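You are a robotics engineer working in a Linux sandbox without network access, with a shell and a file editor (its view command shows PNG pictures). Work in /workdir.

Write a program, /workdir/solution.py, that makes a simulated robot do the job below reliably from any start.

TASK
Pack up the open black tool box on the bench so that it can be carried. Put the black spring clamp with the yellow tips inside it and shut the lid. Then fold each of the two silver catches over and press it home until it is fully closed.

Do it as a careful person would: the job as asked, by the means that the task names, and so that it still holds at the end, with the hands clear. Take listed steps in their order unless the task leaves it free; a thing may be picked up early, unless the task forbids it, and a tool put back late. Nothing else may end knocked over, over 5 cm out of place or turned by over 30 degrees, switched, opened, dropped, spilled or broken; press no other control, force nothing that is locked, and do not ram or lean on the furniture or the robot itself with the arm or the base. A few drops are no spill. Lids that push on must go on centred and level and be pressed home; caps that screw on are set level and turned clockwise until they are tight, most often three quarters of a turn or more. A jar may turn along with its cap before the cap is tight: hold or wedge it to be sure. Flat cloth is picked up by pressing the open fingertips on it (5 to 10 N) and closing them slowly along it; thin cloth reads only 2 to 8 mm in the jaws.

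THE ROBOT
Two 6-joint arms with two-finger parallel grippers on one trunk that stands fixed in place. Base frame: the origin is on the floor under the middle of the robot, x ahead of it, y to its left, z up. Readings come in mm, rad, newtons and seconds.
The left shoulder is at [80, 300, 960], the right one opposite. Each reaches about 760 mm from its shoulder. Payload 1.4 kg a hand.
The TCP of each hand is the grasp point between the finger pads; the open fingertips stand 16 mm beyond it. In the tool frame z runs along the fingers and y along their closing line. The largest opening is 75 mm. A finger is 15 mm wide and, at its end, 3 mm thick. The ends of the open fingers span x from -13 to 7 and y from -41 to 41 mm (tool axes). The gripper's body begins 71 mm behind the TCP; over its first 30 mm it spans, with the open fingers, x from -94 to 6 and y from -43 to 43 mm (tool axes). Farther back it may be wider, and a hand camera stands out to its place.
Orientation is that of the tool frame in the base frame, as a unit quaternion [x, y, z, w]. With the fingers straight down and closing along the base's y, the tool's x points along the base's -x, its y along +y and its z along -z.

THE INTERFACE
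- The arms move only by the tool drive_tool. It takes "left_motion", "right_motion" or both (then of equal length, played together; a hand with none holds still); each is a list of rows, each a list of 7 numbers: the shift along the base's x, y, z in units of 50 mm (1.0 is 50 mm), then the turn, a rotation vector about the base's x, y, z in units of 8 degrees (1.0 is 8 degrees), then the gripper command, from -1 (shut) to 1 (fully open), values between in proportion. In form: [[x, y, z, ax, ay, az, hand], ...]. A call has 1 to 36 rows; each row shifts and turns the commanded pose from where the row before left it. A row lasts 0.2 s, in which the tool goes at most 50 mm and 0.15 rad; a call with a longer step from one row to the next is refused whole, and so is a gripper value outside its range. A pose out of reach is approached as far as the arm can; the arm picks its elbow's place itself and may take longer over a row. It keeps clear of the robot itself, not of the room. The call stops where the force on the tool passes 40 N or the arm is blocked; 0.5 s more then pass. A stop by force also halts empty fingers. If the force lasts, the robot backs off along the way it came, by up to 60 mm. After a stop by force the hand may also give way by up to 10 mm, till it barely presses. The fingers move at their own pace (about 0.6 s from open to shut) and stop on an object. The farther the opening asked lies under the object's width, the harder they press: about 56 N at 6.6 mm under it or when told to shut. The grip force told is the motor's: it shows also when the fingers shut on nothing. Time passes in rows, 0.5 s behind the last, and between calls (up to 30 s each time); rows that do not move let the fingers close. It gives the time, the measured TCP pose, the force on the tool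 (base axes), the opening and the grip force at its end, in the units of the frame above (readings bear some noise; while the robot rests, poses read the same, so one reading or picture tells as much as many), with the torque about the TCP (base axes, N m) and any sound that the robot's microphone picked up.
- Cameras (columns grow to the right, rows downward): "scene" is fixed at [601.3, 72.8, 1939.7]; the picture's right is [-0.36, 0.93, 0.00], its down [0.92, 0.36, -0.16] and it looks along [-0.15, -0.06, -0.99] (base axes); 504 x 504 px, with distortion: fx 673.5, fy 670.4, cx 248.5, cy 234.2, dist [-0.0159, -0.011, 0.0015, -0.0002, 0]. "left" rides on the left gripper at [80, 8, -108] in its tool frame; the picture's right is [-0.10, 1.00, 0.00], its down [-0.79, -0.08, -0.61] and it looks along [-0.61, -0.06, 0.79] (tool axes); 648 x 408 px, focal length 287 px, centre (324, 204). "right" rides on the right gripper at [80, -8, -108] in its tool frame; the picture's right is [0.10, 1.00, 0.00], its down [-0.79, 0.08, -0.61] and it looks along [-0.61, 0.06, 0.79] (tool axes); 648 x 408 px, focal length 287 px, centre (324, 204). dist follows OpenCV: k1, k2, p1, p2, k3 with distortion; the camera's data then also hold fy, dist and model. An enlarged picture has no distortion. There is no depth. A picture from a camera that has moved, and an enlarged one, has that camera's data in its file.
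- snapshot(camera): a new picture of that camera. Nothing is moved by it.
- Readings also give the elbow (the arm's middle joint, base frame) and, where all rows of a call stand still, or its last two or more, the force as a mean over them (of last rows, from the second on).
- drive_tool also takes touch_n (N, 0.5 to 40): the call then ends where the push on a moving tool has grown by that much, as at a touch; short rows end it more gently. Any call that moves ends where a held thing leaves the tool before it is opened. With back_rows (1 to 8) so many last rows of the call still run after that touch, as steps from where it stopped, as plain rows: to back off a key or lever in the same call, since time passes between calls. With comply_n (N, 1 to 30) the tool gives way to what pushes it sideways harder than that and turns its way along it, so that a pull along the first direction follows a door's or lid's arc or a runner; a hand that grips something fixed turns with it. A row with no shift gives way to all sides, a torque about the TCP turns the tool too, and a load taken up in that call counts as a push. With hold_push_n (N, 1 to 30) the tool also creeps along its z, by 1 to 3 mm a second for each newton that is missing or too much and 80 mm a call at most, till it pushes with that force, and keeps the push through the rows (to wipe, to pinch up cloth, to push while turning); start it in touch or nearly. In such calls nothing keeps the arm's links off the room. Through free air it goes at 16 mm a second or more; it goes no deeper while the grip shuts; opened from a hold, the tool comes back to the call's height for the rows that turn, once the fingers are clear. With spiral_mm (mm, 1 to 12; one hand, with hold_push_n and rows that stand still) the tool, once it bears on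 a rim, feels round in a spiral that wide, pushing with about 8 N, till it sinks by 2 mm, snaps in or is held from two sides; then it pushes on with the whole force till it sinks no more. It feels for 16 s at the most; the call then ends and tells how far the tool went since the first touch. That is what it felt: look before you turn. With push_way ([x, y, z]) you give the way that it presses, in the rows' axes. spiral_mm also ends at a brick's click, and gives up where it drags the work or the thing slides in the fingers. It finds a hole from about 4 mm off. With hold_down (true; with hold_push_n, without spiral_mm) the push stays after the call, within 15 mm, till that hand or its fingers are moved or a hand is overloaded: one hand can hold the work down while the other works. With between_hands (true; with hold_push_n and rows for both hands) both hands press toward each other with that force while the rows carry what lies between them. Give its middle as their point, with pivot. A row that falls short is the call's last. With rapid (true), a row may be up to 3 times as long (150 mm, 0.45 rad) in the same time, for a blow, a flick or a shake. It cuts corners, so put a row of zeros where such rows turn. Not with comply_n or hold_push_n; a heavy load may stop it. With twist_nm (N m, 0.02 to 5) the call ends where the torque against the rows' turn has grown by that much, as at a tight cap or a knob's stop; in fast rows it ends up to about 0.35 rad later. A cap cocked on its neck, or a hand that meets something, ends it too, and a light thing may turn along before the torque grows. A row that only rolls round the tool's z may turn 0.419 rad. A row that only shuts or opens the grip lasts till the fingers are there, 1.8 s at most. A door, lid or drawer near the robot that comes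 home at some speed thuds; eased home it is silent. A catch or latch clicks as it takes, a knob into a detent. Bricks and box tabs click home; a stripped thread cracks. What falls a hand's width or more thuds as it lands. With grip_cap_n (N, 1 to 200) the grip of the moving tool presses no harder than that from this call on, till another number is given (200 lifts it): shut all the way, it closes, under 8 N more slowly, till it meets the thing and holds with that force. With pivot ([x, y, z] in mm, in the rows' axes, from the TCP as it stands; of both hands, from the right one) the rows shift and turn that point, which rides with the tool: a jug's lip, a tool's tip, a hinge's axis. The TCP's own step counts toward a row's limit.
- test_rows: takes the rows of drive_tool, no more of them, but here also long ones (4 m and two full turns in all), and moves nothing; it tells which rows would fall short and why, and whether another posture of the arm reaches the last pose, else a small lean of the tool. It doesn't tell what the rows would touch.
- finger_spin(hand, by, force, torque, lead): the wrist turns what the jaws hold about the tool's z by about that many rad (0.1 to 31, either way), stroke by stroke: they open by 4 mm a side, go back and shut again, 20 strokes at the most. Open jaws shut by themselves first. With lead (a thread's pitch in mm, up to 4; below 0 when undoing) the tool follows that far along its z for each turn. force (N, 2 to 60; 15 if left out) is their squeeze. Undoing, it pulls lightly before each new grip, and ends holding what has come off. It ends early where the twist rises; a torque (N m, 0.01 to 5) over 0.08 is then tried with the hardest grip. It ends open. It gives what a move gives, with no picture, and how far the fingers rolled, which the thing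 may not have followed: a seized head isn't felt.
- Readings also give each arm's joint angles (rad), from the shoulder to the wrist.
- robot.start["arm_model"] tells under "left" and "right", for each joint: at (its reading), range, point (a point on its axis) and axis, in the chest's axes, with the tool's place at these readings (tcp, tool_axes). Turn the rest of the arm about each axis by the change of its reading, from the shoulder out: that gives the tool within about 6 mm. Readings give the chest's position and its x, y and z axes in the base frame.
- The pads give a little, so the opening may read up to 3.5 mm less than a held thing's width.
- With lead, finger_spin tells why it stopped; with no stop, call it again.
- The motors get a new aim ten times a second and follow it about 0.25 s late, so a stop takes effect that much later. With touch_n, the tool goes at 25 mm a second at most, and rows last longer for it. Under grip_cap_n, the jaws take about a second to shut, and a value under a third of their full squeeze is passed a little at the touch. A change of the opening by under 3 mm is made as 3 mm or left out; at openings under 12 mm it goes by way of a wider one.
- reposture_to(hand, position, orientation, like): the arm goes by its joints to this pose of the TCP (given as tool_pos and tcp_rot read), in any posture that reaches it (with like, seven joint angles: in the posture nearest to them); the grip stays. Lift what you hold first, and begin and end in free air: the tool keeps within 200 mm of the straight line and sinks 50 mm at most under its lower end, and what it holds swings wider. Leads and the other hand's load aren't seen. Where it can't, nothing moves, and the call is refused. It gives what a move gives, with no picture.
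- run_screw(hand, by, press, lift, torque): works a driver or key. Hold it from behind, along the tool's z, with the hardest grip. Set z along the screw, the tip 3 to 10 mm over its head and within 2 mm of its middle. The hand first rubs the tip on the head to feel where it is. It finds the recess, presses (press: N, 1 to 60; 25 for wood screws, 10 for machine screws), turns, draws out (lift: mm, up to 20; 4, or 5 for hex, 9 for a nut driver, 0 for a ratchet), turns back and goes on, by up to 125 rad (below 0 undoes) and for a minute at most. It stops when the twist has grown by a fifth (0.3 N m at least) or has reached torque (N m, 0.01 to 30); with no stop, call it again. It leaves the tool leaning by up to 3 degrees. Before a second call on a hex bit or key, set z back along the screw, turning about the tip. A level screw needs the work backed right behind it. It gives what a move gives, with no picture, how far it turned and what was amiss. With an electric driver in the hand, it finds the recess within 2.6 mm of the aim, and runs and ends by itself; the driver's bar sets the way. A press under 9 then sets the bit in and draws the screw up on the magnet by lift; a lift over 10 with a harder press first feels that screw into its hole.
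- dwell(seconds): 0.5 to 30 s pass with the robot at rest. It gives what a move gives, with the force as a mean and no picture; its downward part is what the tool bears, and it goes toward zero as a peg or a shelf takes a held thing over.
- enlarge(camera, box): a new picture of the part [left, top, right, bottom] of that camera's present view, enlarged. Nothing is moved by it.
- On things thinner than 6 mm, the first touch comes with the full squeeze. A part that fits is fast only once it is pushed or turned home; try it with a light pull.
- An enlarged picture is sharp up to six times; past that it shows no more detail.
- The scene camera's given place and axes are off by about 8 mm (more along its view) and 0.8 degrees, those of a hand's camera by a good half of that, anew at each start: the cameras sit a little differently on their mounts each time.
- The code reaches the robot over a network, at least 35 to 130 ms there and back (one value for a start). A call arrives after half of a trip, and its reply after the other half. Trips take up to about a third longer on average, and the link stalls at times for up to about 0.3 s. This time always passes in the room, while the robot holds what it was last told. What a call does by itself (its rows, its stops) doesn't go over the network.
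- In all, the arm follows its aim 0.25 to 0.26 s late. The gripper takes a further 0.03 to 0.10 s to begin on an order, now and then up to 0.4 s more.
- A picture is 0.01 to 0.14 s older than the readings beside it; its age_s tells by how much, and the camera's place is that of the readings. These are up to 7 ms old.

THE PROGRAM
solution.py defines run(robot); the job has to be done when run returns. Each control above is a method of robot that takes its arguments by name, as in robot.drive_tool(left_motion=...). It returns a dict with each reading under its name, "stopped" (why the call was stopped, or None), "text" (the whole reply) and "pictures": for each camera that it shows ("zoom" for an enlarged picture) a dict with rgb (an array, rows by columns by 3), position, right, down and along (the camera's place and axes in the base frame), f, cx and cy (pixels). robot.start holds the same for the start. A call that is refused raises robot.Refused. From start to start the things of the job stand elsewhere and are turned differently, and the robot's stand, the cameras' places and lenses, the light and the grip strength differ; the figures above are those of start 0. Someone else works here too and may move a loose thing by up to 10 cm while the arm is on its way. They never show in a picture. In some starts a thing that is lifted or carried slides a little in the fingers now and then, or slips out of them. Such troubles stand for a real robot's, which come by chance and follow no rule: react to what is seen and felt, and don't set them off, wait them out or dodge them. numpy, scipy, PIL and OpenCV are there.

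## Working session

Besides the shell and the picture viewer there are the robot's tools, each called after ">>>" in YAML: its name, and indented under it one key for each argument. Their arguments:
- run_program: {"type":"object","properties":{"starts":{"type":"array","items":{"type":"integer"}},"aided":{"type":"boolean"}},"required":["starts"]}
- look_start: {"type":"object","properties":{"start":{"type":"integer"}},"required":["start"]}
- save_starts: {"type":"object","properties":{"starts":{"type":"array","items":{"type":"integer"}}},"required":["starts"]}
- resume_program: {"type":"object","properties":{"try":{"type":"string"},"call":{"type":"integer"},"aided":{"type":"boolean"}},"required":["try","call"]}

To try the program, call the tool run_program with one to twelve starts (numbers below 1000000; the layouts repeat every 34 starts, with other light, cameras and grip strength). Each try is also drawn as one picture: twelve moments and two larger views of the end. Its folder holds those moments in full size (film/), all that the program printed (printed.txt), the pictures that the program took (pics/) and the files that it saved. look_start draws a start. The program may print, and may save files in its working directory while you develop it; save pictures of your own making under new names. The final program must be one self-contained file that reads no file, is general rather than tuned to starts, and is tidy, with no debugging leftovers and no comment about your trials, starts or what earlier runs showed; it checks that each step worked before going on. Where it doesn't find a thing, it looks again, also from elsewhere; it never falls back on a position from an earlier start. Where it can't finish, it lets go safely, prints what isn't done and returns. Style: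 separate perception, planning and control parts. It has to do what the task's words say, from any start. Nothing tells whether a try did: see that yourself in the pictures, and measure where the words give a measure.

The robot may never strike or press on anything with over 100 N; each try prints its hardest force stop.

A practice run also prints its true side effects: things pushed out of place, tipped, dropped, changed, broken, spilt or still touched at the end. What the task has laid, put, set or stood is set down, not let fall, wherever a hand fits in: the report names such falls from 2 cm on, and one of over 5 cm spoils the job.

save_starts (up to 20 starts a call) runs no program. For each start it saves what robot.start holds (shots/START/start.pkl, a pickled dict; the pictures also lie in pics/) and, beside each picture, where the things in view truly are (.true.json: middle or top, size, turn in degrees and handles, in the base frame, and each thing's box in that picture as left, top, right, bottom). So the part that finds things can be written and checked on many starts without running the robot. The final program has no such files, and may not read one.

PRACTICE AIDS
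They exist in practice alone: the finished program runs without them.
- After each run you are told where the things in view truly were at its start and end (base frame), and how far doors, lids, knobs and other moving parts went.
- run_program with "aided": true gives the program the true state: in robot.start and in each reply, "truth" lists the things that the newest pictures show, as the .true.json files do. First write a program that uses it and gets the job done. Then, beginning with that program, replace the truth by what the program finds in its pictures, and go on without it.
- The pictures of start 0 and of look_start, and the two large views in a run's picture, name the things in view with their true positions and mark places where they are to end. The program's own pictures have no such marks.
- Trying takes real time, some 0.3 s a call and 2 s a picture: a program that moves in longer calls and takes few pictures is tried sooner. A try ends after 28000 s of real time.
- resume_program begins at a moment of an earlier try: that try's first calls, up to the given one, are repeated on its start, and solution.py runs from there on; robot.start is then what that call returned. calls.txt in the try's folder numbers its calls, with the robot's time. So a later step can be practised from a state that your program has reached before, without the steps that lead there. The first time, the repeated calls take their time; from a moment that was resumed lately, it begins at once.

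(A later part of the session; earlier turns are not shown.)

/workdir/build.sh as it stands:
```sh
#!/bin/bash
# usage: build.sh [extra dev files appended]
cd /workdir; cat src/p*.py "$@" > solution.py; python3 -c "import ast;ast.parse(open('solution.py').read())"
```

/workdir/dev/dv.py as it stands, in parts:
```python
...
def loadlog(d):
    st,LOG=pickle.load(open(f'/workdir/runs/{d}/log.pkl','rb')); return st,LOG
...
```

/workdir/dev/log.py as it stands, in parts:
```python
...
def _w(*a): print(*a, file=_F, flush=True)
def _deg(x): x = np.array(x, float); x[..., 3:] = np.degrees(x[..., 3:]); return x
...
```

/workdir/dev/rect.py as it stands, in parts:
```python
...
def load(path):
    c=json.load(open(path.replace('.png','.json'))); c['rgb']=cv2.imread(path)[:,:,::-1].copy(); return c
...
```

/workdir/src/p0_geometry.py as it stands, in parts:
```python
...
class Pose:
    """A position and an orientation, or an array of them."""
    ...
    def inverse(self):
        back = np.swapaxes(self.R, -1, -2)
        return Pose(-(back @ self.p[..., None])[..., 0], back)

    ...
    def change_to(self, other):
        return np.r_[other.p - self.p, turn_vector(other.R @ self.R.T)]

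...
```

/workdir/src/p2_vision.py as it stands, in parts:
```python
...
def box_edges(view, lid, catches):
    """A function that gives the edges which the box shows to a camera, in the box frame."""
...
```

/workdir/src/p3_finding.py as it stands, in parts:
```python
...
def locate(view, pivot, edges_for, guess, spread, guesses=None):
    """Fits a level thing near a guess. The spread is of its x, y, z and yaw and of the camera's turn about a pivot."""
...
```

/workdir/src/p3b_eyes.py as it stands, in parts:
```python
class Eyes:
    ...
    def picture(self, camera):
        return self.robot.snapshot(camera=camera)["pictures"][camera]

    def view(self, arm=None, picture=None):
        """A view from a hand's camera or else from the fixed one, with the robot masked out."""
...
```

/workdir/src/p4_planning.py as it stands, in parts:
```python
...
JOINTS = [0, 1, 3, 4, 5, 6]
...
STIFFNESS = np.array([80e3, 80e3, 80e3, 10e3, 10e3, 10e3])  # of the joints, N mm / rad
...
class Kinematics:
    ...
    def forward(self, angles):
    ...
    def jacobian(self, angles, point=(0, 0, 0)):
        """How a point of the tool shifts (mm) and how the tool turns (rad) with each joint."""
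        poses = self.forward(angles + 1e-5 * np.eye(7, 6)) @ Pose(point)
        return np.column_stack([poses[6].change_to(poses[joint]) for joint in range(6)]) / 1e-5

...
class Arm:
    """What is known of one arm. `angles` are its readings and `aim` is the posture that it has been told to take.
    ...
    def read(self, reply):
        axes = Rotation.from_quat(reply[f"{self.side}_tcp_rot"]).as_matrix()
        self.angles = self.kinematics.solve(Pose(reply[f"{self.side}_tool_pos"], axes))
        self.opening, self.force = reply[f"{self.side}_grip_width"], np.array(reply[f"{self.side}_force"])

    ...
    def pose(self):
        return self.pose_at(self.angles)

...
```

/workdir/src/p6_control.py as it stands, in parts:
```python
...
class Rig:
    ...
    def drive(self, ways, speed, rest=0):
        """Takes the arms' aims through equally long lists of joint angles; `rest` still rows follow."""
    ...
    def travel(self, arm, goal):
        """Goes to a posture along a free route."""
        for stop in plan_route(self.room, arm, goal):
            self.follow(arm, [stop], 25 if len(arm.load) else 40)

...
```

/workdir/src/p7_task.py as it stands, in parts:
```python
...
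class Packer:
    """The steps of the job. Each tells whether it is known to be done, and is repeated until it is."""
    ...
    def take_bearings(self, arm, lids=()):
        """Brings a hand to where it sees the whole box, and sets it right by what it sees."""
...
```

```bash
cd /workdir/dev; cut -c1-170 ../runs/014_start14/dbg.txt | sed -n '10,62p' | sed 's/TRUE box.*100.0\]//'; cat > a.py <<'E'
from dv import *
import sys
np.set_printoptions(precision=1,suppress=True,linewidth=220)
run=sys.argv[1]
st,LOG=loadlog(run); C=pickle.load(open(f'/workdir/runs/{run}/calls.pkl','rb'))
a=Arm(st,'left'); k=a.kinematics
q0=np.array(st['left_joint angles'])[JOINTS]; off=a.angles-q0*[1,1,1,1,1,1]
print(np.degrees(a.angles),np.degrees(q0))
prev=a.angles
for c in C:
    if 'left_motion' not in c['rows'] or 'aims' not in c: continue
    r=c['rep']; a.read(r); raw=np.array(r['left_joint angles'])[JOINTS]
    J=k.jacobian(a.angles); tau=-(J[:3].T@np.array(r['left_force'])/1000+J[3:].T@np.array(r['left_wrist_torque']))
    print(c['n'],'q',np.degrees(a.angles).round(),'raw-q',np.degrees(raw-a.angles)[1:4],'dq',np.degrees(a.angles-prev)[1:4].round(),'aim-q',np.degrees(c['aims']['left']-a.angles),'tau/K',np.degrees(tau*1000/STIFFNESS))
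    prev=a.angles
E
python a.py 014_start14
```

```text
  [6/p3] sight_box left -> True lid 105.0 [(0.87, 245)] hand+=[ -1.5  -5.9 -17.6  -2.3   4.9   0.1]  0.2s
  [7/p4] find_clamp  -> True [(0.78, 128), (0.88, 74), (0.42, 130)]   clamp err [0.3 0.6 0.7] 2.0s
[7] take_clamp
[7] reach_for_clamp
    grasp site [-29.  27.] lean -8 tilt 16 clamp [-19.5 160.8   0. ] 12 litter 0
    [8] grip l 40 -> 40.2
    [9] follow l at [-65. 189. 101.] err [-0.5  0.1  1.4] 0.4d F [ 5. -0.  2.] w 40 
  [10/p5] sight_clamp left -> True [(0.64, 87), (0.62, 87), (0.3, 129)] hand+=[0.  0.  4.8 0.  0.  0. ]  clamp err [ 10.8 
    grasp site [-30.  28.] lean -12 tilt 24 clamp [ -9.  147.3   0. ] 12 litter 0
    [11] grip l 40 -> 40.2
    [12] follow l at [-63. 179. 100.] err [-0.4 -0.5  1.4] 0.5d F [13. -3.  4.] w 40 
  [13/p6] sight_clamp left -> True [(0.55, 80), (0.51, 77), (0.28, 131)] hand+=[0. 0. 6. 0. 0. 0.]  clamp err [ -1.8 -10.8
    grasp site [-29.  27.] lean -8 tilt 16 clamp [-21.6 149.4   0. ] 12 litter 0
    [14] grip l 40 -> 40.2
    [15] follow l at [-64. 179. 104.] err [3.3 1.9 4.2] 1.3d F [-11.   2.  -3.] w 40 
  [16/p7] sight_clamp left -> False [(0.38, 88), (0.38, 87), (0.37, 74)] hand+=[0. 0. 0. 0. 0. 0.]  clamp err [ -1.8 -10.8
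  raised in reach_for_clamp: Mishap('the clamp is no longer where it was')
  raised in take_clamp: Mishap('the clamp is no longer where it was')
  raised in stow_clamp: Mishap('the clamp is no longer where it was')
[16] draw_back
    [17] follow l at [-51. 177. 130.] err [19.6 -5.5  5.9] 5.2d F [-10.   3.  -7.] w 40 touch
[17] stow_clamp
[17] find_clamp
[17] take_bearings left
   !! call 18 ['stopped in row 2 (left hand): the force on the tool passed its limit at 40 N (the readings are from after the stop); the commanded pose is now the measure
  raised in take_bearings: Mishap('a move was cut short (stopped in row 2 (left hand): the force on the tool passed its limit at 40 N (the readings are from after the sto
  raised in find_clamp: Mishap('a move was cut short (stopped in row 2 (left hand): the force on the tool passed its limit at 40 N (the readings are from after the stop);
  raised in stow_clamp: Mishap('a move was cut short (stopped in row 2 (left hand): the force on the tool passed its limit at 40 N (the readings are from after the stop);
[18] draw_back
[18] stow_clamp
[18] find_clamp
[18] take_bearings left
    [19] follow l at [-120.  326.  276.] err [-6.5  0.8  5.4] 1.6d F [6. 0. 6.] w 40 
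  [20/p8] watch_box  -> 0.0 [(0.84, 395), (0.84, 395)]   clamp err [ -1.8 -10.8   0.8] 0.3s
  [21/p9] sight_box left -> True lid 105.0 [(0.85, 241)] hand+=[ -1.1   4.1 -11.7   0.1   0.5  -0.5]  clamp err [ -1.8 -10
  [22/p10] find_clamp  -> True [(0.78, 128), (0.87, 74), (0.41, 125)]   clamp err [0.4 0.6 0.6] 1.8s
[22] take_clamp
[22] reach_for_clamp
    grasp site [-29.  27.] lean -8 tilt 16 clamp [-19.4 160.8   0. ] 12 litter 0
    [23] grip l 40 -> 40.2
    [24] follow l at [-65. 187. 115.] err [-0.2 -2.3 15.6] 2.6d F [-3.  2. -1.] w 40 
  [25/p11] sight_clamp left -> True [(0.66, 88), (0.65, 84), (0.32, 131)] hand+=[-4.7  6.   4.8  0.   0.   0. ]  clamp err
    [26] follow l at [-64. 182.  50.] err [-4.6 -0.1  1.2] 0.3d F [-7.  1. -1.] w 40 
  [27/p12] sight_clamp left -> True [(0.65, 91), (0.63, 90), (0.44, 92)] hand+=[-5.2 -0.7  4.9  0.   0.   0. ]  clamp err 
    [28] follow l at [-58. 181.  43.] err [ 2.1 -0.3 -5.6] 0.2d F [ 5. -2.  0.] w 40 
    [29] follow l at [-56. 180.  49.] err [ 2.8 -1.6  0.1] 0.5d F [11. -3.  1.] w 40 
    [30] follow l at [-56. 177.  23.] err [-2.3 -0.7  1.5] 0.3d F [11. -2.  3.] w 40 touch
    [31] grip l 22 -> 21.8
    [32] follow l at [-54. 180.  25.] err [-1.5  2.7  7.7] 0.5d F [ 2. -0.  1.] w 22 touch
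    [33] grip l 0 -> 15.2
    [34] follow l at [-65. 185.  68.] err [-2.8  0.9 -3.8] 1.0d F [-2.  1. -4.] w 15 
[34] lay_clamp
  [35/p13] held_pose left -> [ 1.7 -0.8 -0.1  3.7  1.3  0.4] [(0.5, 90)] hand+=[0. 0. 0. 0. 0. 0.]  0.1s
[ 0.2 26.4 79.5 73.6 -0.3 -0.4] [-0.3 26.5 93.1 60.  90.3 -0.3]
2 q [ 8. 20. 60. 98. -0. -8.] raw-q [  0.1  13.7 -13.7] dq [ -7. -20.  24.] aim-q [ 0.2 -1.  -0.1  0.8  0.1 -0.4] tau/K [ 0.2  0.   0.5  4.4 -0.6 -0.3]
4 q [  13.   17.   54.   81.   43. -102.] raw-q [ -0.1  14.  -14. ] dq [ -2.  -6. -17.] aim-q [ 0.2 -1.   0.3 -0.6  0.6 -0.9] tau/K [-0.1 -0.2  0.1  1.5  0.6  0.3]
8 q [  13.   17.   54.   81.   44. -103.] raw-q [  0.2  13.5 -13.4] dq [-0.  0. -0.] aim-q [ 0.2 -0.7 -0.1 -0.2  0.2 -0.4] tau/K [ 0.  -0.4 -0.4 -1.6  0.5 -0.5]
9 q [-14.  49.  23.  84.   4.  11.] raw-q [  0.2  13.2 -13.5] dq [ 31. -32.   4.] aim-q [-0.1  0.   0.2  0.  -0.2  0.1] tau/K [-0.3  0.7  1.   6.9  0.3  0.2]
11 q [-14.  49.  23.  84.   4.  11.] raw-q [  0.4  13.1 -13.4] dq [-0.  0. -0.] aim-q [-0.1  0.1 -0.   0.2 -0.2  0.1] tau/K [-0.   0.6  0.9  6.9 -0.1  0.4]
12 q [-14.  43.  35.  74.   7.  14.] raw-q [  0.2  13.4 -13.5] dq [ -5.  12. -10.] aim-q [-0.  -1.   1.8 -1.3  0.1  0.2] tau/K [-0.4  1.4  2.6 18.6  1.  -0.3]
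14 q [-14.  43.  35.  74.   7.  14.] raw-q [  0.2  13.3 -13.4] dq [-0.  1. -1.] aim-q [-0.1 -1.   1.3 -0.8  0.1  0.1] tau/K [-0.1  1.1  1.8 12.2  0.1 -0.5]
15 q [-15.  51.  19.  86.   3.  13.] raw-q [  0.2  13.4 -13.6] dq [  8. -16.  12.] aim-q [-0.2  0.4  0.5  0.3 -0.3 -0.3] tau/K [  0.3  -1.1  -1.9 -15.5  -0.8   0.4]
17 q [-15.  52.  14.  86.   3.  13.] raw-q [  0.1  13.6 -13.7] dq [ 0. -5. -0.] aim-q [ 0.1  1.3 -1.2  6.4  0.2 -0.3] tau/K [  0.1  -1.6  -1.9 -12.6   0.5   0.7]
18 q [-15.  54.  15.  84.   3.  12.] raw-q [  0.6  12.7 -13.2] dq [ 2.  1. -2.] aim-q [0. 0. 0. 0. 0. 0.] tau/K [-0.2  1.1  2.  17.8  0.4 -0.6]
19 q [  5.  21.  35.  94.  30. -85.] raw-q [  0.1  13.7 -13.7] dq [-33.  19.  10.] aim-q [-0.3 -1.8  5.6 -4.2 -0.3 -0. ] tau/K [-0.3  0.9  1.6 11.2 -0.   1.6]
23 q [  5.  20.  35.  94.  30. -85.] raw-q [  0.2  13.5 -13.6] dq [-0.  0. -0.] aim-q [-0.3 -1.7  5.3 -4.  -0.1 -0.2] tau/K [-0.3  0.9  1.6 11.3  0.2  1.8]
24 q [-15.  46.  26.  82.   3.  13.] raw-q [  0.1  13.5 -13.7] dq [ 25.  -9. -12.] aim-q [-0.2  1.8  0.5 -1.5 -0.2  0.4] tau/K [-0.2 -0.1 -0.5 -4.9  0.5  0.5]
26 q [-16.  55.  24.  81.   4.  13.] raw-q [  0.1  13.7 -13.7] dq [ 9. -2. -1.] aim-q [-0.1  3.9 -3.2  0.4 -0.   0. ] tau/K [ 0.4 -0.4 -1.1 -9.8 -0.9  0.7]
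28 q [-15.  60.  17.  83.   4.  13.] raw-q [  0.1  13.7 -13.8] dq [ 5. -7.  2.] aim-q [ 0.2  2.3 -2.6 -0.6  0.1 -0.3] tau/K [ 0.3  0.3  0.8  7.5 -0.4 -0.6]
29 q [-15.  60.  16.  83.   4.  13.] raw-q [ -0.   13.9 -13.9] dq [-0. -1.  0.] aim-q [ 0.2  0.6 -0.1 -1.3  0.3 -0.3] tau/K [-0.2  0.8  1.6 15.3  0.7 -0.6]
30 q [-16.  58.  24.  76.   3.  14.] raw-q [  0.2  13.3 -13.6] dq [-1.  8. -7.] aim-q [-0.   3.1 -3.1  0.3  0.  -0.1] tau/K [-0.4  1.5  2.2 15.6  0.7 -0.4]
31 q [-16.  58.  24.  76.   3.  14.] raw-q [  0.1  13.5 -13.7] dq [-0.  0.  0.] aim-q [-0.1  3.3 -3.2  0.2 -0.  -0. ] tau/K [ -0.4  -1.   -1.5 -11.1   1.2   0.9]
32 q [-15.  58.  24.  76.   3.  14.] raw-q [  0.2  13.4 -13.6] dq [ 0. -0.  0.] aim-q [ 0.   3.1 -2.5 -0.2 -0.  -0.6] tau/K [-0.2  0.3  0.3  2.1  0.4 -0.1]
33 q [-15.  58.  24.  76.   3.  13.] raw-q [  0.2  13.5 -13.6] dq [ 0. -0.  0.] aim-q [ 0.   3.  -2.4 -0.3 -0.1 -0.3] tau/K [ 0.3  0.3  0.2  0.5 -0.9 -0.4]
34 q [-15.  55.  20.  83.   3.  13.] raw-q [  0.3  13.2 -13.5] dq [-3. -4.  6.] aim-q [ 0.2  0.5 -0.7 -1.5  0.4 -0.3] tau/K [-0.1 -1.4 -1.1 -3.8  0.9  0.3]
36 q [ -9.  55.  24.  77.   2. -11.] raw-q [ -0.1  13.8 -13.8] dq [-0.  4. -6.] aim-q [ 0.1  1.4 -1.6 -1.1 -0.  -0.4] tau/K [ 0.4 -0.2  0.1  2.4 -0.9 -0.2]
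37 q [-18.  43.  14.  72.   1. -41.] raw-q [  0.1  13.5 -13.7] dq [-12. -10.  -5.] aim-q [-0.2 -1.5  4.5 -5.  -0.2 -0.2] tau/K [ 0.3 -0.8 -0.6 -3.2 -0.7 -0.6]
38 q [-37.  40.  25.  66.  -1. -39.] raw-q [  0.1  13.6 -13.6] dq [-2. 11. -6.] aim-q [ 0.1 -1.3  3.2 -4.4  0.1 -0.4] tau/K [-0.1 -0.5 -0.3 -1.   0.2 -0.2]
41 q [-37.  52.  30.  66.  -1. -40.] raw-q [  0.3  13.1 -13.3] dq [12.  5.  0.] aim-q [ 0.3  2.4 -2.1 -0.8 -0.  -0.7] tau/K [ -0.3  -2.2  -3.2 -21.7   0.5  -2.6]
42 q [-37.  53.  30.  64.  -0. -40.] raw-q [  0.1  13.6 -13.7] dq [ 1.  0. -2.] aim-q [ 0.3  3.3 -1.  -2.  -0.5 -0.5] tau/K [ 0.1  1.2  0.9  2.5 -0.2  0.3]
43 q [-37.  54.  30.  64.  -1. -40.] raw-q [  0.1  13.6 -13.6] dq [ 1. -0. -0.] aim-q [ 0.3  2.5 -0.8 -1.7 -0.4 -0.4] tau/K [  0.2  -0.7  -1.4 -10.5  -0.4  -1.5]
44 q [-37.  43.  19.  67.  -1. -40.] raw-q [  0.2  13.4 -13.5] dq [-11. -11.   3.] aim-q [ 0.2 -1.   4.  -3.6  0.2 -0.3] tau/K [ 0.   0.5  0.8  6.  -0.3  0.4]
45 q [  3.  22.  34.  90.  29. -83.] raw-q [  0.   13.7 -13.8] dq [-21.  15.  23.] aim-q [-0.  -2.1  5.4 -3.7 -0.1 -0.3] tau/K [-0.3  1.4  2.2 14.9 -0.1  2.3]
```

```bash
cd /workdir/dev; cat > e6.py <<'E'
def _exp(self):
    arm, rig, eyes, room = self.left, self.rig, self.eyes, self.room
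    self.take_bearings(arm)
    R = rig.robot
    for elbow, roll in ((16, 13), (40, 13), (16, -95)):
        q = np.radians([-14, 46 - (elbow - 16) * .55, elbow, 72, 4, roll])
        rig.travel(arm, q)
        _w("elbow", elbow, "roll", roll)
        for p in (72, 78, 84, 88, 92, 96, 99, 92, 84, 78, 72):
            q[3] = np.radians(p)
            rig.drive({arm: [q.copy()]}, 12)
            rep = _S["rep"]
            pic = eyes.picture("left"); view = eyes.view(arm, pic); hand = arm.pose
            seen = locate(view, hand.p, box_edges(view, room.lid, room.catches), room.box, 15 * np.array([1, 1, 0.7, 0.001, 0.003, 0.003, 0.003]))
            true = room.box @ seen.pose.inverse() @ Pose(hand.p, seen.twist @ hand.R)
            _w(p, "aim-q", np.degrees(arm.aim - arm.angles), "F", arm.force.round(), "T", (np.array(rep["left_wrist_torque"]) * 100).round(), "true-read", _deg(arm.kinematics.forward(arm.angles).change_to(true)), round(seen.support, 2), "tilt", round(np.degrees(arm.angles[1:4].sum()) - 180))
    raise SystemExit
Packer.stow_clamp = _exp
_run2 = run
def run(robot):
    with suppress(SystemExit): _run2(robot)
E
cd ..; ./build.sh dev/log.py dev/e6.py
```

```text
(no output)
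```

>>> run_program:
  starts: [14]

```text
start 14: the program ran to its end; ended at 72 s after 75 calls; force stops 0; side effects: none; picture: runs/015_start14/film.png
truly, at the start (base frame, mm): spring clamp middle [590.0, 146.0, 872.0], turned 11.0 degrees; tool box middle [620.0, -35.0, 921.0], turned 180.0 degrees; tool box lid middle [620.0, -209.0, 1079.0], turned to 105.0 degrees (shut 0.0, open 105.0); tool box left catch middle [732.0, 105.0, 939.0], turned to 100.0 degrees (shut 0.0, open 100.0); tool box right catch middle [508.0, 105.0, 939.0], turned to 100.0 degrees (shut 0.0, open 100.0); low e tuning peg middle [533.0, -415.0, 939.0], turned to -180.0 degrees (shut -180.0, open 180.0); microfibre cloth middle [465.0, -507.0, 863.0], its own corners [[537.0, -587.0, 863.0], [544.0, -440.0, 866.0], [397.0, -430.0, 866.0], [390.0, -577.0, 864.0]], 100% lying open; b tuning peg middle [647.0, -365.0, 939.0], turned to -90.0 degrees (shut -180.0, open 180.0); top e tuning peg middle [647.0, -415.0, 939.0], turned to 0.0 degrees (shut -180.0, open 180.0); cork neck rest middle [590.0, -580.0, 893.0], turned 90.0 degrees; label printer plug middle [750.0, -180.0, 872.0], turned 90.0 degrees; marker pen middle [780.0, 150.0, 869.0], turned 90.0 degrees
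truly, at the end (base frame, mm): spring clamp middle [590.0, 146.0, 872.0], turned 11.0 degrees; tool box middle [620.0, -35.0, 921.0], turned 180.0 degrees; tool box lid middle [620.0, -209.0, 1079.0], turned to 105.0 degrees (shut 0.0, open 105.0); tool box left catch middle [732.0, 105.0, 939.0], turned to 100.0 degrees (shut 0.0, open 100.0); tool box right catch middle [508.0, 105.0, 939.0], turned to 100.0 degrees (shut 0.0, open 100.0); a tuning peg middle [533.0, -365.0, 939.0], turned to -0.0 degrees (shut -180.0, open 180.0); d tuning peg middle [533.0, -315.0, 939.0], turned to 90.0 degrees (shut -180.0, open 180.0); low e tuning peg middle [533.0, -415.0, 939.0], turned to -180.0 degrees (shut -180.0, open 180.0); microfibre cloth middle [465.0, -507.0, 863.0], its own corners [[537.0, -587.0, 863.0], [544.0, -440.0, 866.0], [397.0, -430.0, 866.0], [390.0, -577.0, 864.0]], 100% lying open; marker pen middle [780.0, 150.0, 869.0], turned 90.0 degrees; b tuning peg middle [647.0, -365.0, 939.0], turned to -90.0 degrees (shut -180.0, open 180.0); g tuning peg middle [647.0, -315.0, 939.0], turned to 0.0 degrees (shut -180.0, open 180.0); top e tuning peg middle [647.0, -415.0, 939.0], turned to 0.0 degrees (shut -180.0, open 180.0); plectrum middle [429.0, -639.0, 861.0], turned -130.0 degrees; cork neck rest middle [590.0, -580.0, 893.0], turned 90.0 degrees; cd mailer middle [920.0, 90.0, 875.0], turned 94.0 degrees
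truly, parts that move: tool box lid turns from 0 (shut) to 105 (open) degrees: 105 at the start, 105 to 105 on the way, 105 at the end; tool box left catch turns from 0 (shut) to 100 (open) degrees: 100 at the start, 100 to 100 on the way, 100 at the end; tool box right catch turns from 0 (shut) to 100 (open) degrees: 100 at the start, 100 to 100 on the way, 100 at the end; low e tuning peg turns from -180 (shut) to 180 (open) degrees: -180 at the start, -180 to -180 on the way, -180 at the end; b tuning peg turns from -180 (shut) to 180 (open) degrees: -90 at the start, -90 to -90 on the way, -90 at the end; top e tuning peg turns from -180 (shut) to 180 (open) degrees: 0 at the start, 0 to 0 on the way, 0 at the end; a tuning peg turns from -180 (shut) to 180 (open) degrees: -0 at the start, -0 to -0 on the way, -0 at the end; d tuning peg turns from -180 (shut) to 180 (open) degrees: 90 at the start, 90 to 90 on the way, 90 at the end
```

```bash
cd /workdir; grep -v follow runs/015_start14/dbg.txt | sed -n '6,60p' | cut -c1-200
```

```text
elbow 16 roll 13
72 aim-q [-0.1  0.3 -0.5  0.4  0.  -0.2] F [ 6. -1.  3.] T [6. 3. 0.] true-read [ -5.4   3.3 -28.2   0.9   4.5  -0.5] 0.81 tilt -46
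78 aim-q [-0.2  0.   0.5 -0.1 -0.  -0. ] F [-12.   2.  -6.] T [  5. -13.   2.] true-read [-11.    1.7 -22.6   1.1   4.6  -0.2] 0.81 tilt -40
84 aim-q [-0.1 -0.7  0.5 -0.7 -0.  -0.1] F [-11.   3.  -6.] T [  1. -11.  -1.] true-read [-11.2   2.5 -17.1   1.    4.   -0.1] 0.82 tilt -33
88 aim-q [-0.1 -0.2  0.9  0.5 -0.1 -0. ] F [-9.  2. -5.] T [ -4. -18.   4.] true-read [-11.8   2.9 -20.    1.1   4.4  -0.1] 0.8 tilt -31
92 aim-q [-0.  -0.1 -0.4  4.1  0.2 -0.1] F [-8.  3. -6.] T [-15. -53.   3.] true-read [-10.9   2.9 -18.4   1.    4.4  -0.2] 0.78 tilt -30
96 aim-q [-0.1 -0.4 -0.4  6.5 -0.1  0. ] F [10. -3.  1.] T [-15. -67.   5.] true-read [ -8.5   2.  -16.5   1.    3.7  -0.1] 0.77 tilt -28
99 aim-q [-0.   0.1 -0.3 10.9  0.1 -0. ] F [-12.   3. -10.] T [ -32. -133.    5.] true-read [ -8.8   2.9 -18.4   0.8   3.9  -0.1] 0.79 tilt -30
92 aim-q [-0.1 -1.2  1.   3.6  0.  -0.1] F [ 8. -1.  2.] T [-11. -45.   0.] true-read [-11.8   3.  -19.7   1.1   4.5  -0.2] 0.78 tilt -29
84 aim-q [-0.  -0.6  0.2 -0.3  0.1 -0. ] F [ 9. -2.  4.] T [ 3. 11.  2.] true-read [-10.4   2.7 -19.8   1.1   4.4  -0.1] 0.81 tilt -33
78 aim-q [-0.1 -0.6  0.5 -0.6  0.  -0. ] F [ 1. -0.  0.] T [0. 1. 1.] true-read [-10.2   1.9 -20.6   1.    4.2  -0.2] 0.81 tilt -39
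72 aim-q [ 0.   0.2  0.2 -0.4  0.2 -0. ] F [-10.   4.  -5.] T [-5. -7. -2.] true-read [ -5.9   3.4 -28.6   0.8   4.5  -0.6] 0.81 tilt -46
elbow 40 roll 13
72 aim-q [ 0.  -1.   2.1 -0.7 -0.1  0.1] F [ 5. -1.  3.] T [ 0. -2. -2.] true-read [ 4.4 -1.   5.3  0.2  0.4 -0.2] 0.81 tilt -36
78 aim-q [-0.  -0.9  0.3 -0.1 -0.1  0.1] F [-2.  1. -3.] T [ 2. -4.  0.] true-read [ -4.3   0.7 -13.7   1.    4.5  -0.2] 0.77 tilt -29
84 aim-q [ 0.1 -0.6 -0.1 -0.  -0.  -0. ] F [-6.  1. -4.] T [-2. -8. -5.] true-read [ -2.6  -0.4 -12.2   1.3   4.2  -0.1] 0.74 tilt -22
88 aim-q [-0.  -0.6 -0.1  0.3 -0.2 -0. ] F [-0.  0. -1.] T [ 0. -4. -3.] true-read [ -1.7  -2.9 -12.1   1.4   3.9   0. ] 0.66 tilt -19
92 aim-q [ 0.  -0.6 -0.1  0.3 -0.   0. ] F [ 2. -0.  0.] T [ 2. -7.  3.] true-read [ -1.   -3.4 -12.2   1.3   3.7   0.5] 0.64 tilt -15
96 aim-q [ 0.  -0.5 -0.3  0.7  0.   0.1] F [-2. -0. -2.] T [ 1. -8.  1.] true-read [ -6.    0.8 -10.6  -0.1   1.4   0.4] 0.56 tilt -11
99 aim-q [-0.1 -0.6 -0.2  3.1  0.   0.1] F [-7.  1. -7.] T [ -3. -47.   5.] true-read [-7.2  4.6 -6.9 -0.5  1.4 -0.2] 0.59 tilt -11
92 aim-q [ 0.  -0.4 -0.2 -0.2 -0.   0.1] F [ 4. -1.  1.] T [ 0.  6. -5.] true-read [ -1.1  -3.5 -12.1   1.2   3.9   0.4] 0.62 tilt -14
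84 aim-q [ 0.1 -0.4 -0.  -0.2  0.  -0. ] F [-7.  1. -5.] T [ 1. -7. -3.] true-read [ -3.1  -0.4 -12.2   1.2   4.2  -0.1] 0.76 tilt -23
78 aim-q [ 0.  -0.3 -0.  -0.7 -0.   0.1] F [-5.  1. -4.] T [-3.  4.  3.] true-read [ -3.7   1.3 -13.4   1.1   4.5  -0.1] 0.78 tilt -28
72 aim-q [-0.1 -0.3  0.4 -0.8 -0.1  0. ] F [ 6. -2.  2.] T [9. 5. 2.] true-read [ -3.4  -0.2 -15.7   1.2   4.4  -0.3] 0.8 tilt -34
elbow 16 roll -95
72 aim-q [ 0.   0.8 -0.8  0.3  0.3 -0.2] F [ 5. -1.  3.] T [ 3. 12.  6.] true-read [ -4.5   4.7 -27.8   0.6   5.8  -0.6] 0.8 tilt -46
78 aim-q [-0.   0.2 -1.   1.2  0.2 -0.2] F [ 5. -2.  3.] T [-2. -1.  1.] true-read [ -7.2   1.9 -27.    0.9   5.4  -0.2] 0.9 tilt -40
84 aim-q [ 0.  -0.2 -0.6  0.5  0.1 -0.1] F [ 7. -2.  4.] T [ 4.  0. -1.] true-read [ -7.7   2.3 -26.4   0.6   5.4  -0.1] 0.87 tilt -34
88 aim-q [-0.1  0.2 -0.8  0.8  0.1 -0.1] F [10. -2.  5.] T [2. 7. 2.] true-read [ -8.6   3.6 -21.9   0.6   5.8  -0.3] 0.84 tilt -30
92 aim-q [ 0.1  0.6 -1.5  2.5  0.2 -0.4] F [-10.   3.  -6.] T [ -6. -32.  -3.] true-read [ -8.1   3.5 -20.3   0.8   5.6  -0.3] 0.83 tilt -28
96 aim-q [ 0.1  0.2 -0.2  6.5  0.3 -0.3] F [4. 0. 0.] T [-17. -69.  -3.] true-read [ -7.3   4.  -20.1   0.5   5.2  -0.3] 0.83 tilt -29
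99 aim-q [ 0.1 -0.   0.6  9.9  0.3 -0.2] F [ 3. -1. -1.] T [ -30. -114.    1.] true-read [ -7.2   4.3 -21.2   0.6   5.1  -0.3] 0.85 tilt -29
92 aim-q [-0.  -0.6 -0.2  2.9  0.3 -0.2] F [ 2. -1. -0.] T [-13. -32.   4.] true-read [ -8.7   3.3 -21.1   0.6   5.5  -0.3] 0.83 tilt -28
84 aim-q [ 0.1 -0.2  0.7 -0.7  0.3 -0.1] F [ 6. -2.  5.] T [ 0. 10.  5.] true-read [ -9.2   3.3 -25.    0.6   5.3  -0.2] 0.87 tilt -34
78 aim-q [ 0.1  0.2 -0.9  0.1  0.3 -0.2] F [-10.   3.  -5.] T [-5. -7. -2.] true-read [ -7.8   3.2 -24.9   1.    5.4  -0. ] 0.87 tilt -39
72 aim-q [ 0.1  0.2 -0.1 -0.5  0.4 -0.1] F [-3.  1. -2.] T [0. 2. 0.] true-read [ -5.4   4.7 -28.9   0.7   6.   -0.5] 0.83 tilt -46
```

```bash
cd /workdir/dev; cat e5.py | head -50; sed -n 1,60p ../src/p2_vision.py | head -5; grep -n "^def \|^class " ../src/p2_vision.py; ls ../runs/015_start14/pics | head -5; cat ../runs/015_start14/pics/$(ls ../runs/015_start14/pics | grep json | sed -n 8p) | cut -c1-600
```

```text
import pickle
np.set_printoptions(precision=1,suppress=True,linewidth=200)
def truth(r,name):
    for t in r.get('truth',[]):
        if t['name']==name: return t
def look_pose(rig, arm, target, distance, way, up=-0.3):
    axes = any_tool_axes(12); sight = arm.mount.R @ unit((0, up, 1)); ways = axes @ sight
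    poses = Pose(target - distance * ways - axes @ arm.mount.p, axes); q = arm.kinematics.solve(poses)
    ok = (arm.kinematics.margin(q) > .12) & (dot(ways, unit(way)) > .7)
    q, poses, ways = q[ok], poses[ok], ways[ok]
    if not ok.any(): return None
    score = dot(ways, unit(way)) - .02*np.linalg.norm(q-arm.angles,axis=1) - 10*(rig.clearance(arm,q)<35)
    return poses[np.argmax(score)] if score.max()>0 else None
def run(robot):
    rig=Rig(robot); L,R=rig.arms; LOG=[]
    box=Pose((*truth(robot.start,'tool box')['centre'][:2],860.)); rig.room=Room(box)
    clamp=np.array(truth(robot.start,'spring clamp')['centre'])
    def snap(arm,tag):
        r=robot.snapshot(camera=arm.side if arm else 'scene')
        LOG.append(dict(tag=tag,side=arm.side if arm else 'scene',pic=r['pictures'][arm.side if arm else 'scene'],pose=(arm.pose.p,arm.pose.R) if arm else None,q=arm.angles if arm else None,
            aim=(arm.aim.p,arm.aim.R) if arm else None,w=arm.opening if arm else None,truth=r.get('truth')))
        if arm: print(tag,arm.side,arm.pose.p,np.degrees(arm.angles),arm.aim.change_to(arm.pose)*[1,1,1,57,57,57],arm.force)
    rig.drive({a:[a.aim.shifted((-20,0,60)),a.aim.nudged(np.array([-20,0,130,0,-.25,0]))] for a in rig.arms},30)
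    snap(L,'up'); snap(R,'up')
    def visit(arm,tag,*a,**k):
        p=look_pose(rig,arm,*a,**k)
        if p is None: print('no pose',tag); return
        rig.travel(arm,p); snap(arm,tag)
    visit(L,'far',box.at((0,80,100)),450,(.3,-1,-.6)); snap(None,'scene')
    visit(L,'front',box.at((0,104,100)),300,(.3,-1,-.3))
    visit(L,'near catch',box.at((-112,120,90)),200,(.3,-1,-.6))
    visit(L,'far catch',box.at((112,120,90)),220,(.6,-1,-.6))
    visit(L,'clamp',clamp,230,(.3,0,-1),up=0.)
    visit(L,'clamp2',clamp,200,(1,-.3,-1),up=0.)
    visit(L,'clamp3',clamp,200,(0,-1,-1),up=0.)
    visit(L,'inside',box.at((0,0,20)),330,(.4,-.3,-1))
    visit(L,'end',box.at((-200,0,120)),280,(1,-.8,-.3))
    visit(L,'far',box.at((0,80,100)),450,(.3,-1,-.6))
    visit(R,'back',box.at((-100,-150,200)),350,(.5,1,-.4))
    visit(R,'end',box.at((-200,-100,180)),250,(1,.5,-.3))
    visit(R,'back2',box.at((-100,-150,200)),260,(.2,1,-.2))
    pickle.dump((robot.start,LOG),open('log.pkl','wb'))
# ============================================================================= perception

SHADE, YELLOW, BLUE = 0, 1, 2


6:class View:
55:def sample(image, pixels):
60:class Edges:
91:class Fit:
98:def edge_offsets(view, edges, pixels, normals, reach):
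113:def refine(view, edges_for, camera_for, spread, x, reaches):
137:def fit_model(view, edges_for, camera_for, spread, guesses=None, tries=5):
160:def finger_edges(opening):
173:def rounded_ring(half_x, low_y, high_y, radius, z):
182:def plate_edges(x, half_width, y, low, high, sides=(0, 1, 2, 3), signed=True):
190:def rounded_block(centre, half_sizes, radius, yaw=0.0):
197:def outline_edges(view, solids, camera, spacing, channel):
217:def box_solids(lid):
226:def box_edges(view, lid, catches):
248:def clamp_edges(view):
000_left.json
000_left.png
000_right.json
000_right.png
000_scene.json
{"position": [465.8, 174.7, 1086.0], "right": [0.1855, 0.9729, -0.1381], "down": [0.2315, 0.0934, 0.9683], "along": [0.955, -0.2117, -0.2078], "f": 287.1, "cx": 324.0, "cy": 204.0, "age_s": 0.028}
```

```bash
cd /workdir; cat src/p2_vision.py
```

```text
# ============================================================================= perception

SHADE, YELLOW, BLUE = 0, 1, 2


class View:
    """A picture with its camera. Its maps are low on dark things, low on yellow things and high on white things."""

    def __init__(self, picture, pose=None):
        axes = np.column_stack([picture["right"], picture["down"], picture["along"]])
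        self.pose = pose or Pose(picture["position"], Rotation.from_matrix(axes).as_matrix())
        self.focus = np.array([picture["f"], picture.get("fy", picture["f"])])
        self.centre = np.array([picture["cx"], picture["cy"]]) - 0.5
        self.distortion = picture.get("dist")
        rgb = cv2.GaussianBlur(np.asarray(picture["rgb"], np.float32), (0, 0), 0.8)
        red, green, blue = cv2.split(rgb)
        yellow = (np.minimum(red, green) - blue - 0.7 * np.abs(red - green)) / (np.maximum(red, green) + 60)
        self.maps = np.dstack([1.4 * np.log(rgb.mean(2) + 50), -4 * yellow, np.log(blue + 30)])
        self.usable = np.ones(red.shape, np.uint8)

    def project(self, points, pose=None):
        """Pixel places of points; those behind the camera land far outside the picture."""
        seen = (pose or self.pose).local(points)
        flat = seen[..., :2] / np.maximum(seen[..., 2:], 1.0)
        if self.distortion is not None:
            k1, k2, p1, p2, k3 = self.distortion
            x, y = np.moveaxis(np.clip(flat, -1, 1), -1, 0)
            r = x * x + y * y
            bend = k1 * r + k2 * r ** 2 + k3 * r ** 3
            flat = flat + np.stack([x * bend + 2 * p1 * x * y + p2 * (r + 2 * x * x),
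                                    y * bend + 2 * p2 * x * y + p1 * (r + 2 * y * y)], -1)
        return np.clip(self.centre + self.focus * flat, -2e4, 2e4)

    def hide(self, points):
        """Leaves the part of the picture that these points enclose out of all fits."""
        ahead = points[self.pose.local(points)[:, 2] > 10]
        if len(ahead) > 2:
            outline = cv2.convexHull(self.project(ahead).astype(np.int32))
            cv2.fillConvexPoly(self.usable, outline, 0)
            cv2.polylines(self.usable, [outline], True, 0, 14)

    def hide_balls(self, balls, margin):
        for ball, pixel, seen in zip(balls, self.project(balls[:, :3]), self.pose.local(balls[:, :3])):
            if seen[2] > ball[3] + margin:
                radius = self.focus[0] * (ball[3] + margin) * np.linalg.norm(seen) / seen[2] ** 2
                cv2.circle(self.usable, (int(pixel[0]), int(pixel[1])), int(min(radius, 2000)), 0, -1)

    def shows(self, pixels):
        height, width = self.usable.shape
        u, v = np.moveaxis(np.round(pixels).astype(int), -1, 0)
        inside = (u > 2) & (v > 2) & (u < width - 3) & (v < height - 3)
        return inside & (self.usable[v.clip(0, height - 1), u.clip(0, width - 1)] > 0)


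def sample(image, pixels):
    """Values of an image at a two-dimensional array of pixel places."""
    return cv2.remap(image, pixels.astype(np.float32), None, cv2.INTER_LINEAR, borderMode=cv2.BORDER_REPLICATE)


class Edges:
    """Points on edges of a thing. Toward `outward` the edge's map rises; if not `signed`, it may also fall."""

    def __init__(self, points, tangents, outward, channel=SHADE, signed=True):
        self.points, self.tangents = points, tangents
        self.outward = np.broadcast_to(outward, points.shape)
        self.channel = np.broadcast_to(channel, len(points))
        self.signed = np.broadcast_to(signed, len(points))

    def columns(self):
        return self.points, self.tangents, self.outward, self.channel, self.signed

    def __getitem__(self, index):
        return Edges(*(column[index] for column in self.columns()))

    @staticmethod
    def join(parts):
        return Edges(*map(np.concatenate, zip(*(part.columns() for part in parts))))

    def placed(self, pose):
        return Edges(pose.place(self.points), self.tangents @ pose.R.T, self.outward @ pose.R.T,
                     self.channel, self.signed)

    def normals(self, view, camera):
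        """Unit vectors across the edges in the picture, pointing outward."""
        pixels = view.project(self.points, camera)
        across = unit(view.project(self.points + self.tangents, camera) - pixels)[:, ::-1] * [1, -1]
        side = dot(across, view.project(self.points + self.outward, camera) - pixels)
        return across * np.where(side < 0, -1, 1)[:, None]


class Fit:
    """How a model lies on a picture: its parameters, and what share of how many edge points is found."""

    def __init__(self, x, support=0.0, count=0):
        self.x, self.support, self.count = x, support, count


def edge_offsets(view, edges, pixels, normals, reach):
    """For each edge point, how far across it the best matching edge lies, and how strong that is (0 to 1)."""
    steps = np.arange(-reach - 2, reach + 3.0)
    places = pixels[:, None] + steps[:, None] * normals[:, None]
    profiles = sample(view.maps, places)[np.arange(len(pixels)), :, edges.channel]
    slope = (profiles[:, 2:] - profiles[:, :-2]) / 2
    slope = np.where(edges.signed[:, None], slope, np.maximum(slope, -0.7 * slope))
    before, here, after = slope[:, :-2], slope[:, 1:-1], slope[:, 2:]
    strength = np.clip(here / 0.12, 0, None) * (here >= before) * (here > after) * view.shows(places[:, 2:-2])
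    best = np.argmax(np.sqrt(strength) * np.exp(-(steps[2:-2] / (reach + 1)) ** 2), axis=1)
    pick = np.arange(len(pixels)), best
    between = 0.5 * (before - after)[pick] / np.minimum((before - 2 * here + after)[pick], -1e-6)
    return steps[2:-2][best] + between.clip(-1, 1), np.minimum(strength[pick], 1)


def refine(view, edges_for, camera_for, spread, x, reaches):
    """Moves the parameters x until the model's edges lie on the picture's; `spread` is their prior."""
    fit = Fit(x)
    for reach in reaches:
        camera = camera_for(x)
        edges = edges_for(camera)
        edges = edges[view.shows(view.project(edges.points, camera))]
        if len(edges.points) < 12:
            return Fit(x)
        pixels, normals = view.project(edges.points, camera), edges.normals(view, camera)
        offsets, strength = edge_offsets(view, edges, pixels, normals, reach)
        slopes = np.stack([dot(view.project(edges.points, camera_for(x + step)) - pixels, normals)
                           for step in np.diag(spread / 100)], -1) * 100
        step = np.zeros(len(x))
        for width in (reach, reach / 2, reach / 4):
            weights = 0.25 * strength / (1 + ((offsets - slopes @ step) / max(width, 0.8)) ** 2) ** 2
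            information = slopes.T @ (slopes * weights[:, None]) + np.eye(len(x))
            step = np.linalg.solve(information, slopes.T @ (weights * offsets) - x / spread)
        x = x + step * spread
        support = np.mean(np.minimum(2 * strength, 1) * np.exp(-((offsets - slopes @ step) / 2) ** 2))
        fit = Fit(x, support, len(offsets))
    return fit


def fit_model(view, edges_for, camera_for, spread, guesses=None, tries=5):
    """Lays a model on a picture. camera_for(x) gives the camera in the model's frame for parameters x."""
    spread = np.asarray(spread, float)
    if guesses is None:
        guesses = np.random.default_rng(0).normal(size=(3000, len(spread))) * spread
    camera = camera_for(0 * spread)
    edges = edges_for(camera)
    edges = edges[view.shows(view.project(edges.points, camera))]
    starts = [0 * spread]
    if len(edges.points) >= 12:
        edges = edges[::max(1, len(edges.points) // 120)]
        blurred = cv2.GaussianBlur(view.maps, (0, 0), 4.0)
        across = 5 * edges.normals(view, camera)
        cameras = camera_for(guesses)
        pixels = view.project(edges.points, Pose(cameras.p[:, None], cameras.R))
        rise = sample(blurred, pixels + across) - sample(blurred, pixels - across)
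        rise = rise[:, np.arange(len(across)), edges.channel] * view.shows(pixels)
        rise = np.where(edges.signed, rise, np.maximum(rise, -0.5 * rise))
        starts += list(guesses[np.argsort(-np.tanh(rise / 0.5).mean(1))[:tries]])
    fits = [refine(view, edges_for, camera_for, spread, x, (12, 8, 5, 3, 3)) for x in starts]
    return max(fits, key=lambda fit: fit.support * fit.count - np.sum((fit.x / spread) ** 2))


def finger_edges(opening):
    """The outline of both fingers as the hand camera sees it, in the tool frame."""
    parts = []
    for side in (-1, 1):
        inner = side * opening / 2
        back = [(FINGER_EDGE, inner + side * thickness, z) for z, _, thickness in FINGER[:6]]
        slant = [(FINGER_EDGE, inner, FINGERTIP[2])] + [(low, inner, z) for z, low, _ in FINGER[:5]]
        tip = [slant[0], back[0]]
        for line, outward, spacing in ((tip, Z, 0.7), (slant, -side * Y, 2.5), (back, side * Y, 2.0)):
            parts.append(Edges(*resample(line, spacing), outward))
    return Edges.join(parts)


def rounded_ring(half_x, low_y, high_y, radius, z):
    """Points round a level rectangle with round corners."""
    corners = ((half_x - radius, high_y - radius), (radius - half_x, high_y - radius),
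               (radius - half_x, low_y + radius), (half_x - radius, low_y + radius))
    ring = [(x + radius * np.cos(a), y + radius * np.sin(a), z)
            for quarter, (x, y) in enumerate(corners) for a in np.pi / 2 * (quarter + np.linspace(0, 1, 4))]
    return np.vstack([ring, resample(ring + ring[:1], 25)[0]])


def plate_edges(x, half_width, y, low, high, sides=(0, 1, 2, 3), signed=True):
    """The rim of a bright upright plate that faces along y; its sides count from the lower one."""
    corners = np.array([(x - half_width, y, low), (x + half_width, y, low), (x + half_width, y, high),
                        (x - half_width, y, high), (x - half_width, y, low)])
    lines = (resample(corners[side:side + 2], 4) for side in sides)
    return Edges.join([Edges(points, tangents, np.cross(tangents, Y), SHADE, signed) for points, tangents in lines])


def rounded_block(centre, half_sizes, radius, yaw=0.0):
    """Points on the round corners of a level block."""
    ways = unit(grid([0, 1, 2], [0, 1, 2], [0, 1, 2])[1:])
    corners = grid([-1, 1], [-1, 1], [-1, 1])[:, None] * (np.subtract(half_sizes, radius) + radius * ways)
    return Pose.flat(*centre, yaw).place(corners.reshape(-1, 3))


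def outline_edges(view, solids, camera, spacing, channel):
    """The common outline of convex solids, each given by points on it."""
    outlines = []
    for solid in solids:
        solid = solid[camera.local(solid)[:, 2] > 15]
        if len(solid) > 2:
            pixels = view.project(solid, camera).astype(np.float32)
            order = cv2.convexHull(pixels, returnPoints=False)[:, 0]
            outlines.append((solid[np.r_[order, order[0]]], pixels[order]))
    parts = []
    for corners, own in outlines:
        points, tangents = resample(corners, spacing)
        outward = unit(np.cross(tangents, points - camera.p))
        outward *= np.sign(dot(outward, points - corners.mean(0)))[:, None]
        free = [all(polygon is own or cv2.pointPolygonTest(polygon, tuple(pixel), False) < 0 for _, polygon in outlines)
                for pixel in view.project(points + 8 * outward, camera)]
        parts.append(Edges(points, tangents, outward, channel)[np.array(free)])
    return parts


def box_solids(lid):
    """Points on the box's body and on its lid, in the box frame."""
    body = [rounded_ring(BOX_HALF_LENGTH - inset, inset - BOX_HALF_WIDTH, BOX_HALF_WIDTH - inset, 5, z)
            for inset, z in ((BOX_TAPER, 0), (0, BOX_HEIGHT))]
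    cover = [rounded_ring(LID_HALF_LENGTH - inset, 2 + inset, LID_DEPTH - inset, 11, z)
             for inset, z in ((0, 3), (3.2, LID_HEIGHT - 5.4), (8.6, LID_HEIGHT))]
    return np.vstack(body), lid_pose(Pose(), lid).place(np.vstack(cover))


def box_edges(view, lid, catches):
    """A function that gives the edges which the box shows to a camera, in the box frame."""
    solids, cover = box_solids(lid), lid_pose(Pose(), lid)

    def edges_for(camera):
        parts = outline_edges(view, solids, camera, 8, SHADE)
        for part in parts:
            part.signed = cover.local(part.points)[:, 2] < (LID_HEIGHT / 2 if lid < 45 else np.inf)
        for place, angle in zip(CATCH_PLACES, catches):
            if cover.local(camera.p)[1] > LID_DEPTH + 30 and angle > 45:
                low, sides = (-12.5, (0, 1, 2, 3)) if lid > 6 else (2, (1, 2, 3))
                parts.append(plate_edges(place, 19.7, LID_DEPTH + 4.3, low, 22.4, sides).placed(cover))
            if camera.p[1] > BOX_HALF_WIDTH + 80 and angle > 45:
                parts.append(plate_edges(place, 23, CATCH_HINGE[0], 96, 125, (1, 2, 3) if lid > 6 else (1, 3)))
            if camera.p[1] > BOX_HALF_WIDTH:
                plate = plate_edges(0, CATCH_HALF_WIDTH, CATCH_FACE, 6, CATCH_LENGTH - 4, (1, 3), signed=False)
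                parts.append(plate.placed(catch_pose(Pose(), place, angle)))
        return Edges.join(parts)

    return edges_for


def clamp_edges(view):
    """A function that gives the outlines of the clamp's yellow parts and of its rivet, in the clamp frame."""
    sleeve = rounded_block((-60.7, 38.2, 12), (24.9, 7.2, 7), 7, np.radians(-5.3))
    solids = sleeve, sleeve * [1, -1, 1], rounded_block((58.1, 0, 14), (10.4, 8.3, 9.3), 4)
    spokes = np.array([(np.cos(a), np.sin(a), 0) for a in np.radians(np.arange(0, 360, 30))])
    rivet = Edges(6.6 * spokes + 21 * Z, np.cross(Z, spokes), -spokes)
    return lambda camera: Edges.join([rivet, *outline_edges(view, solids, camera, 3, YELLOW)])
```

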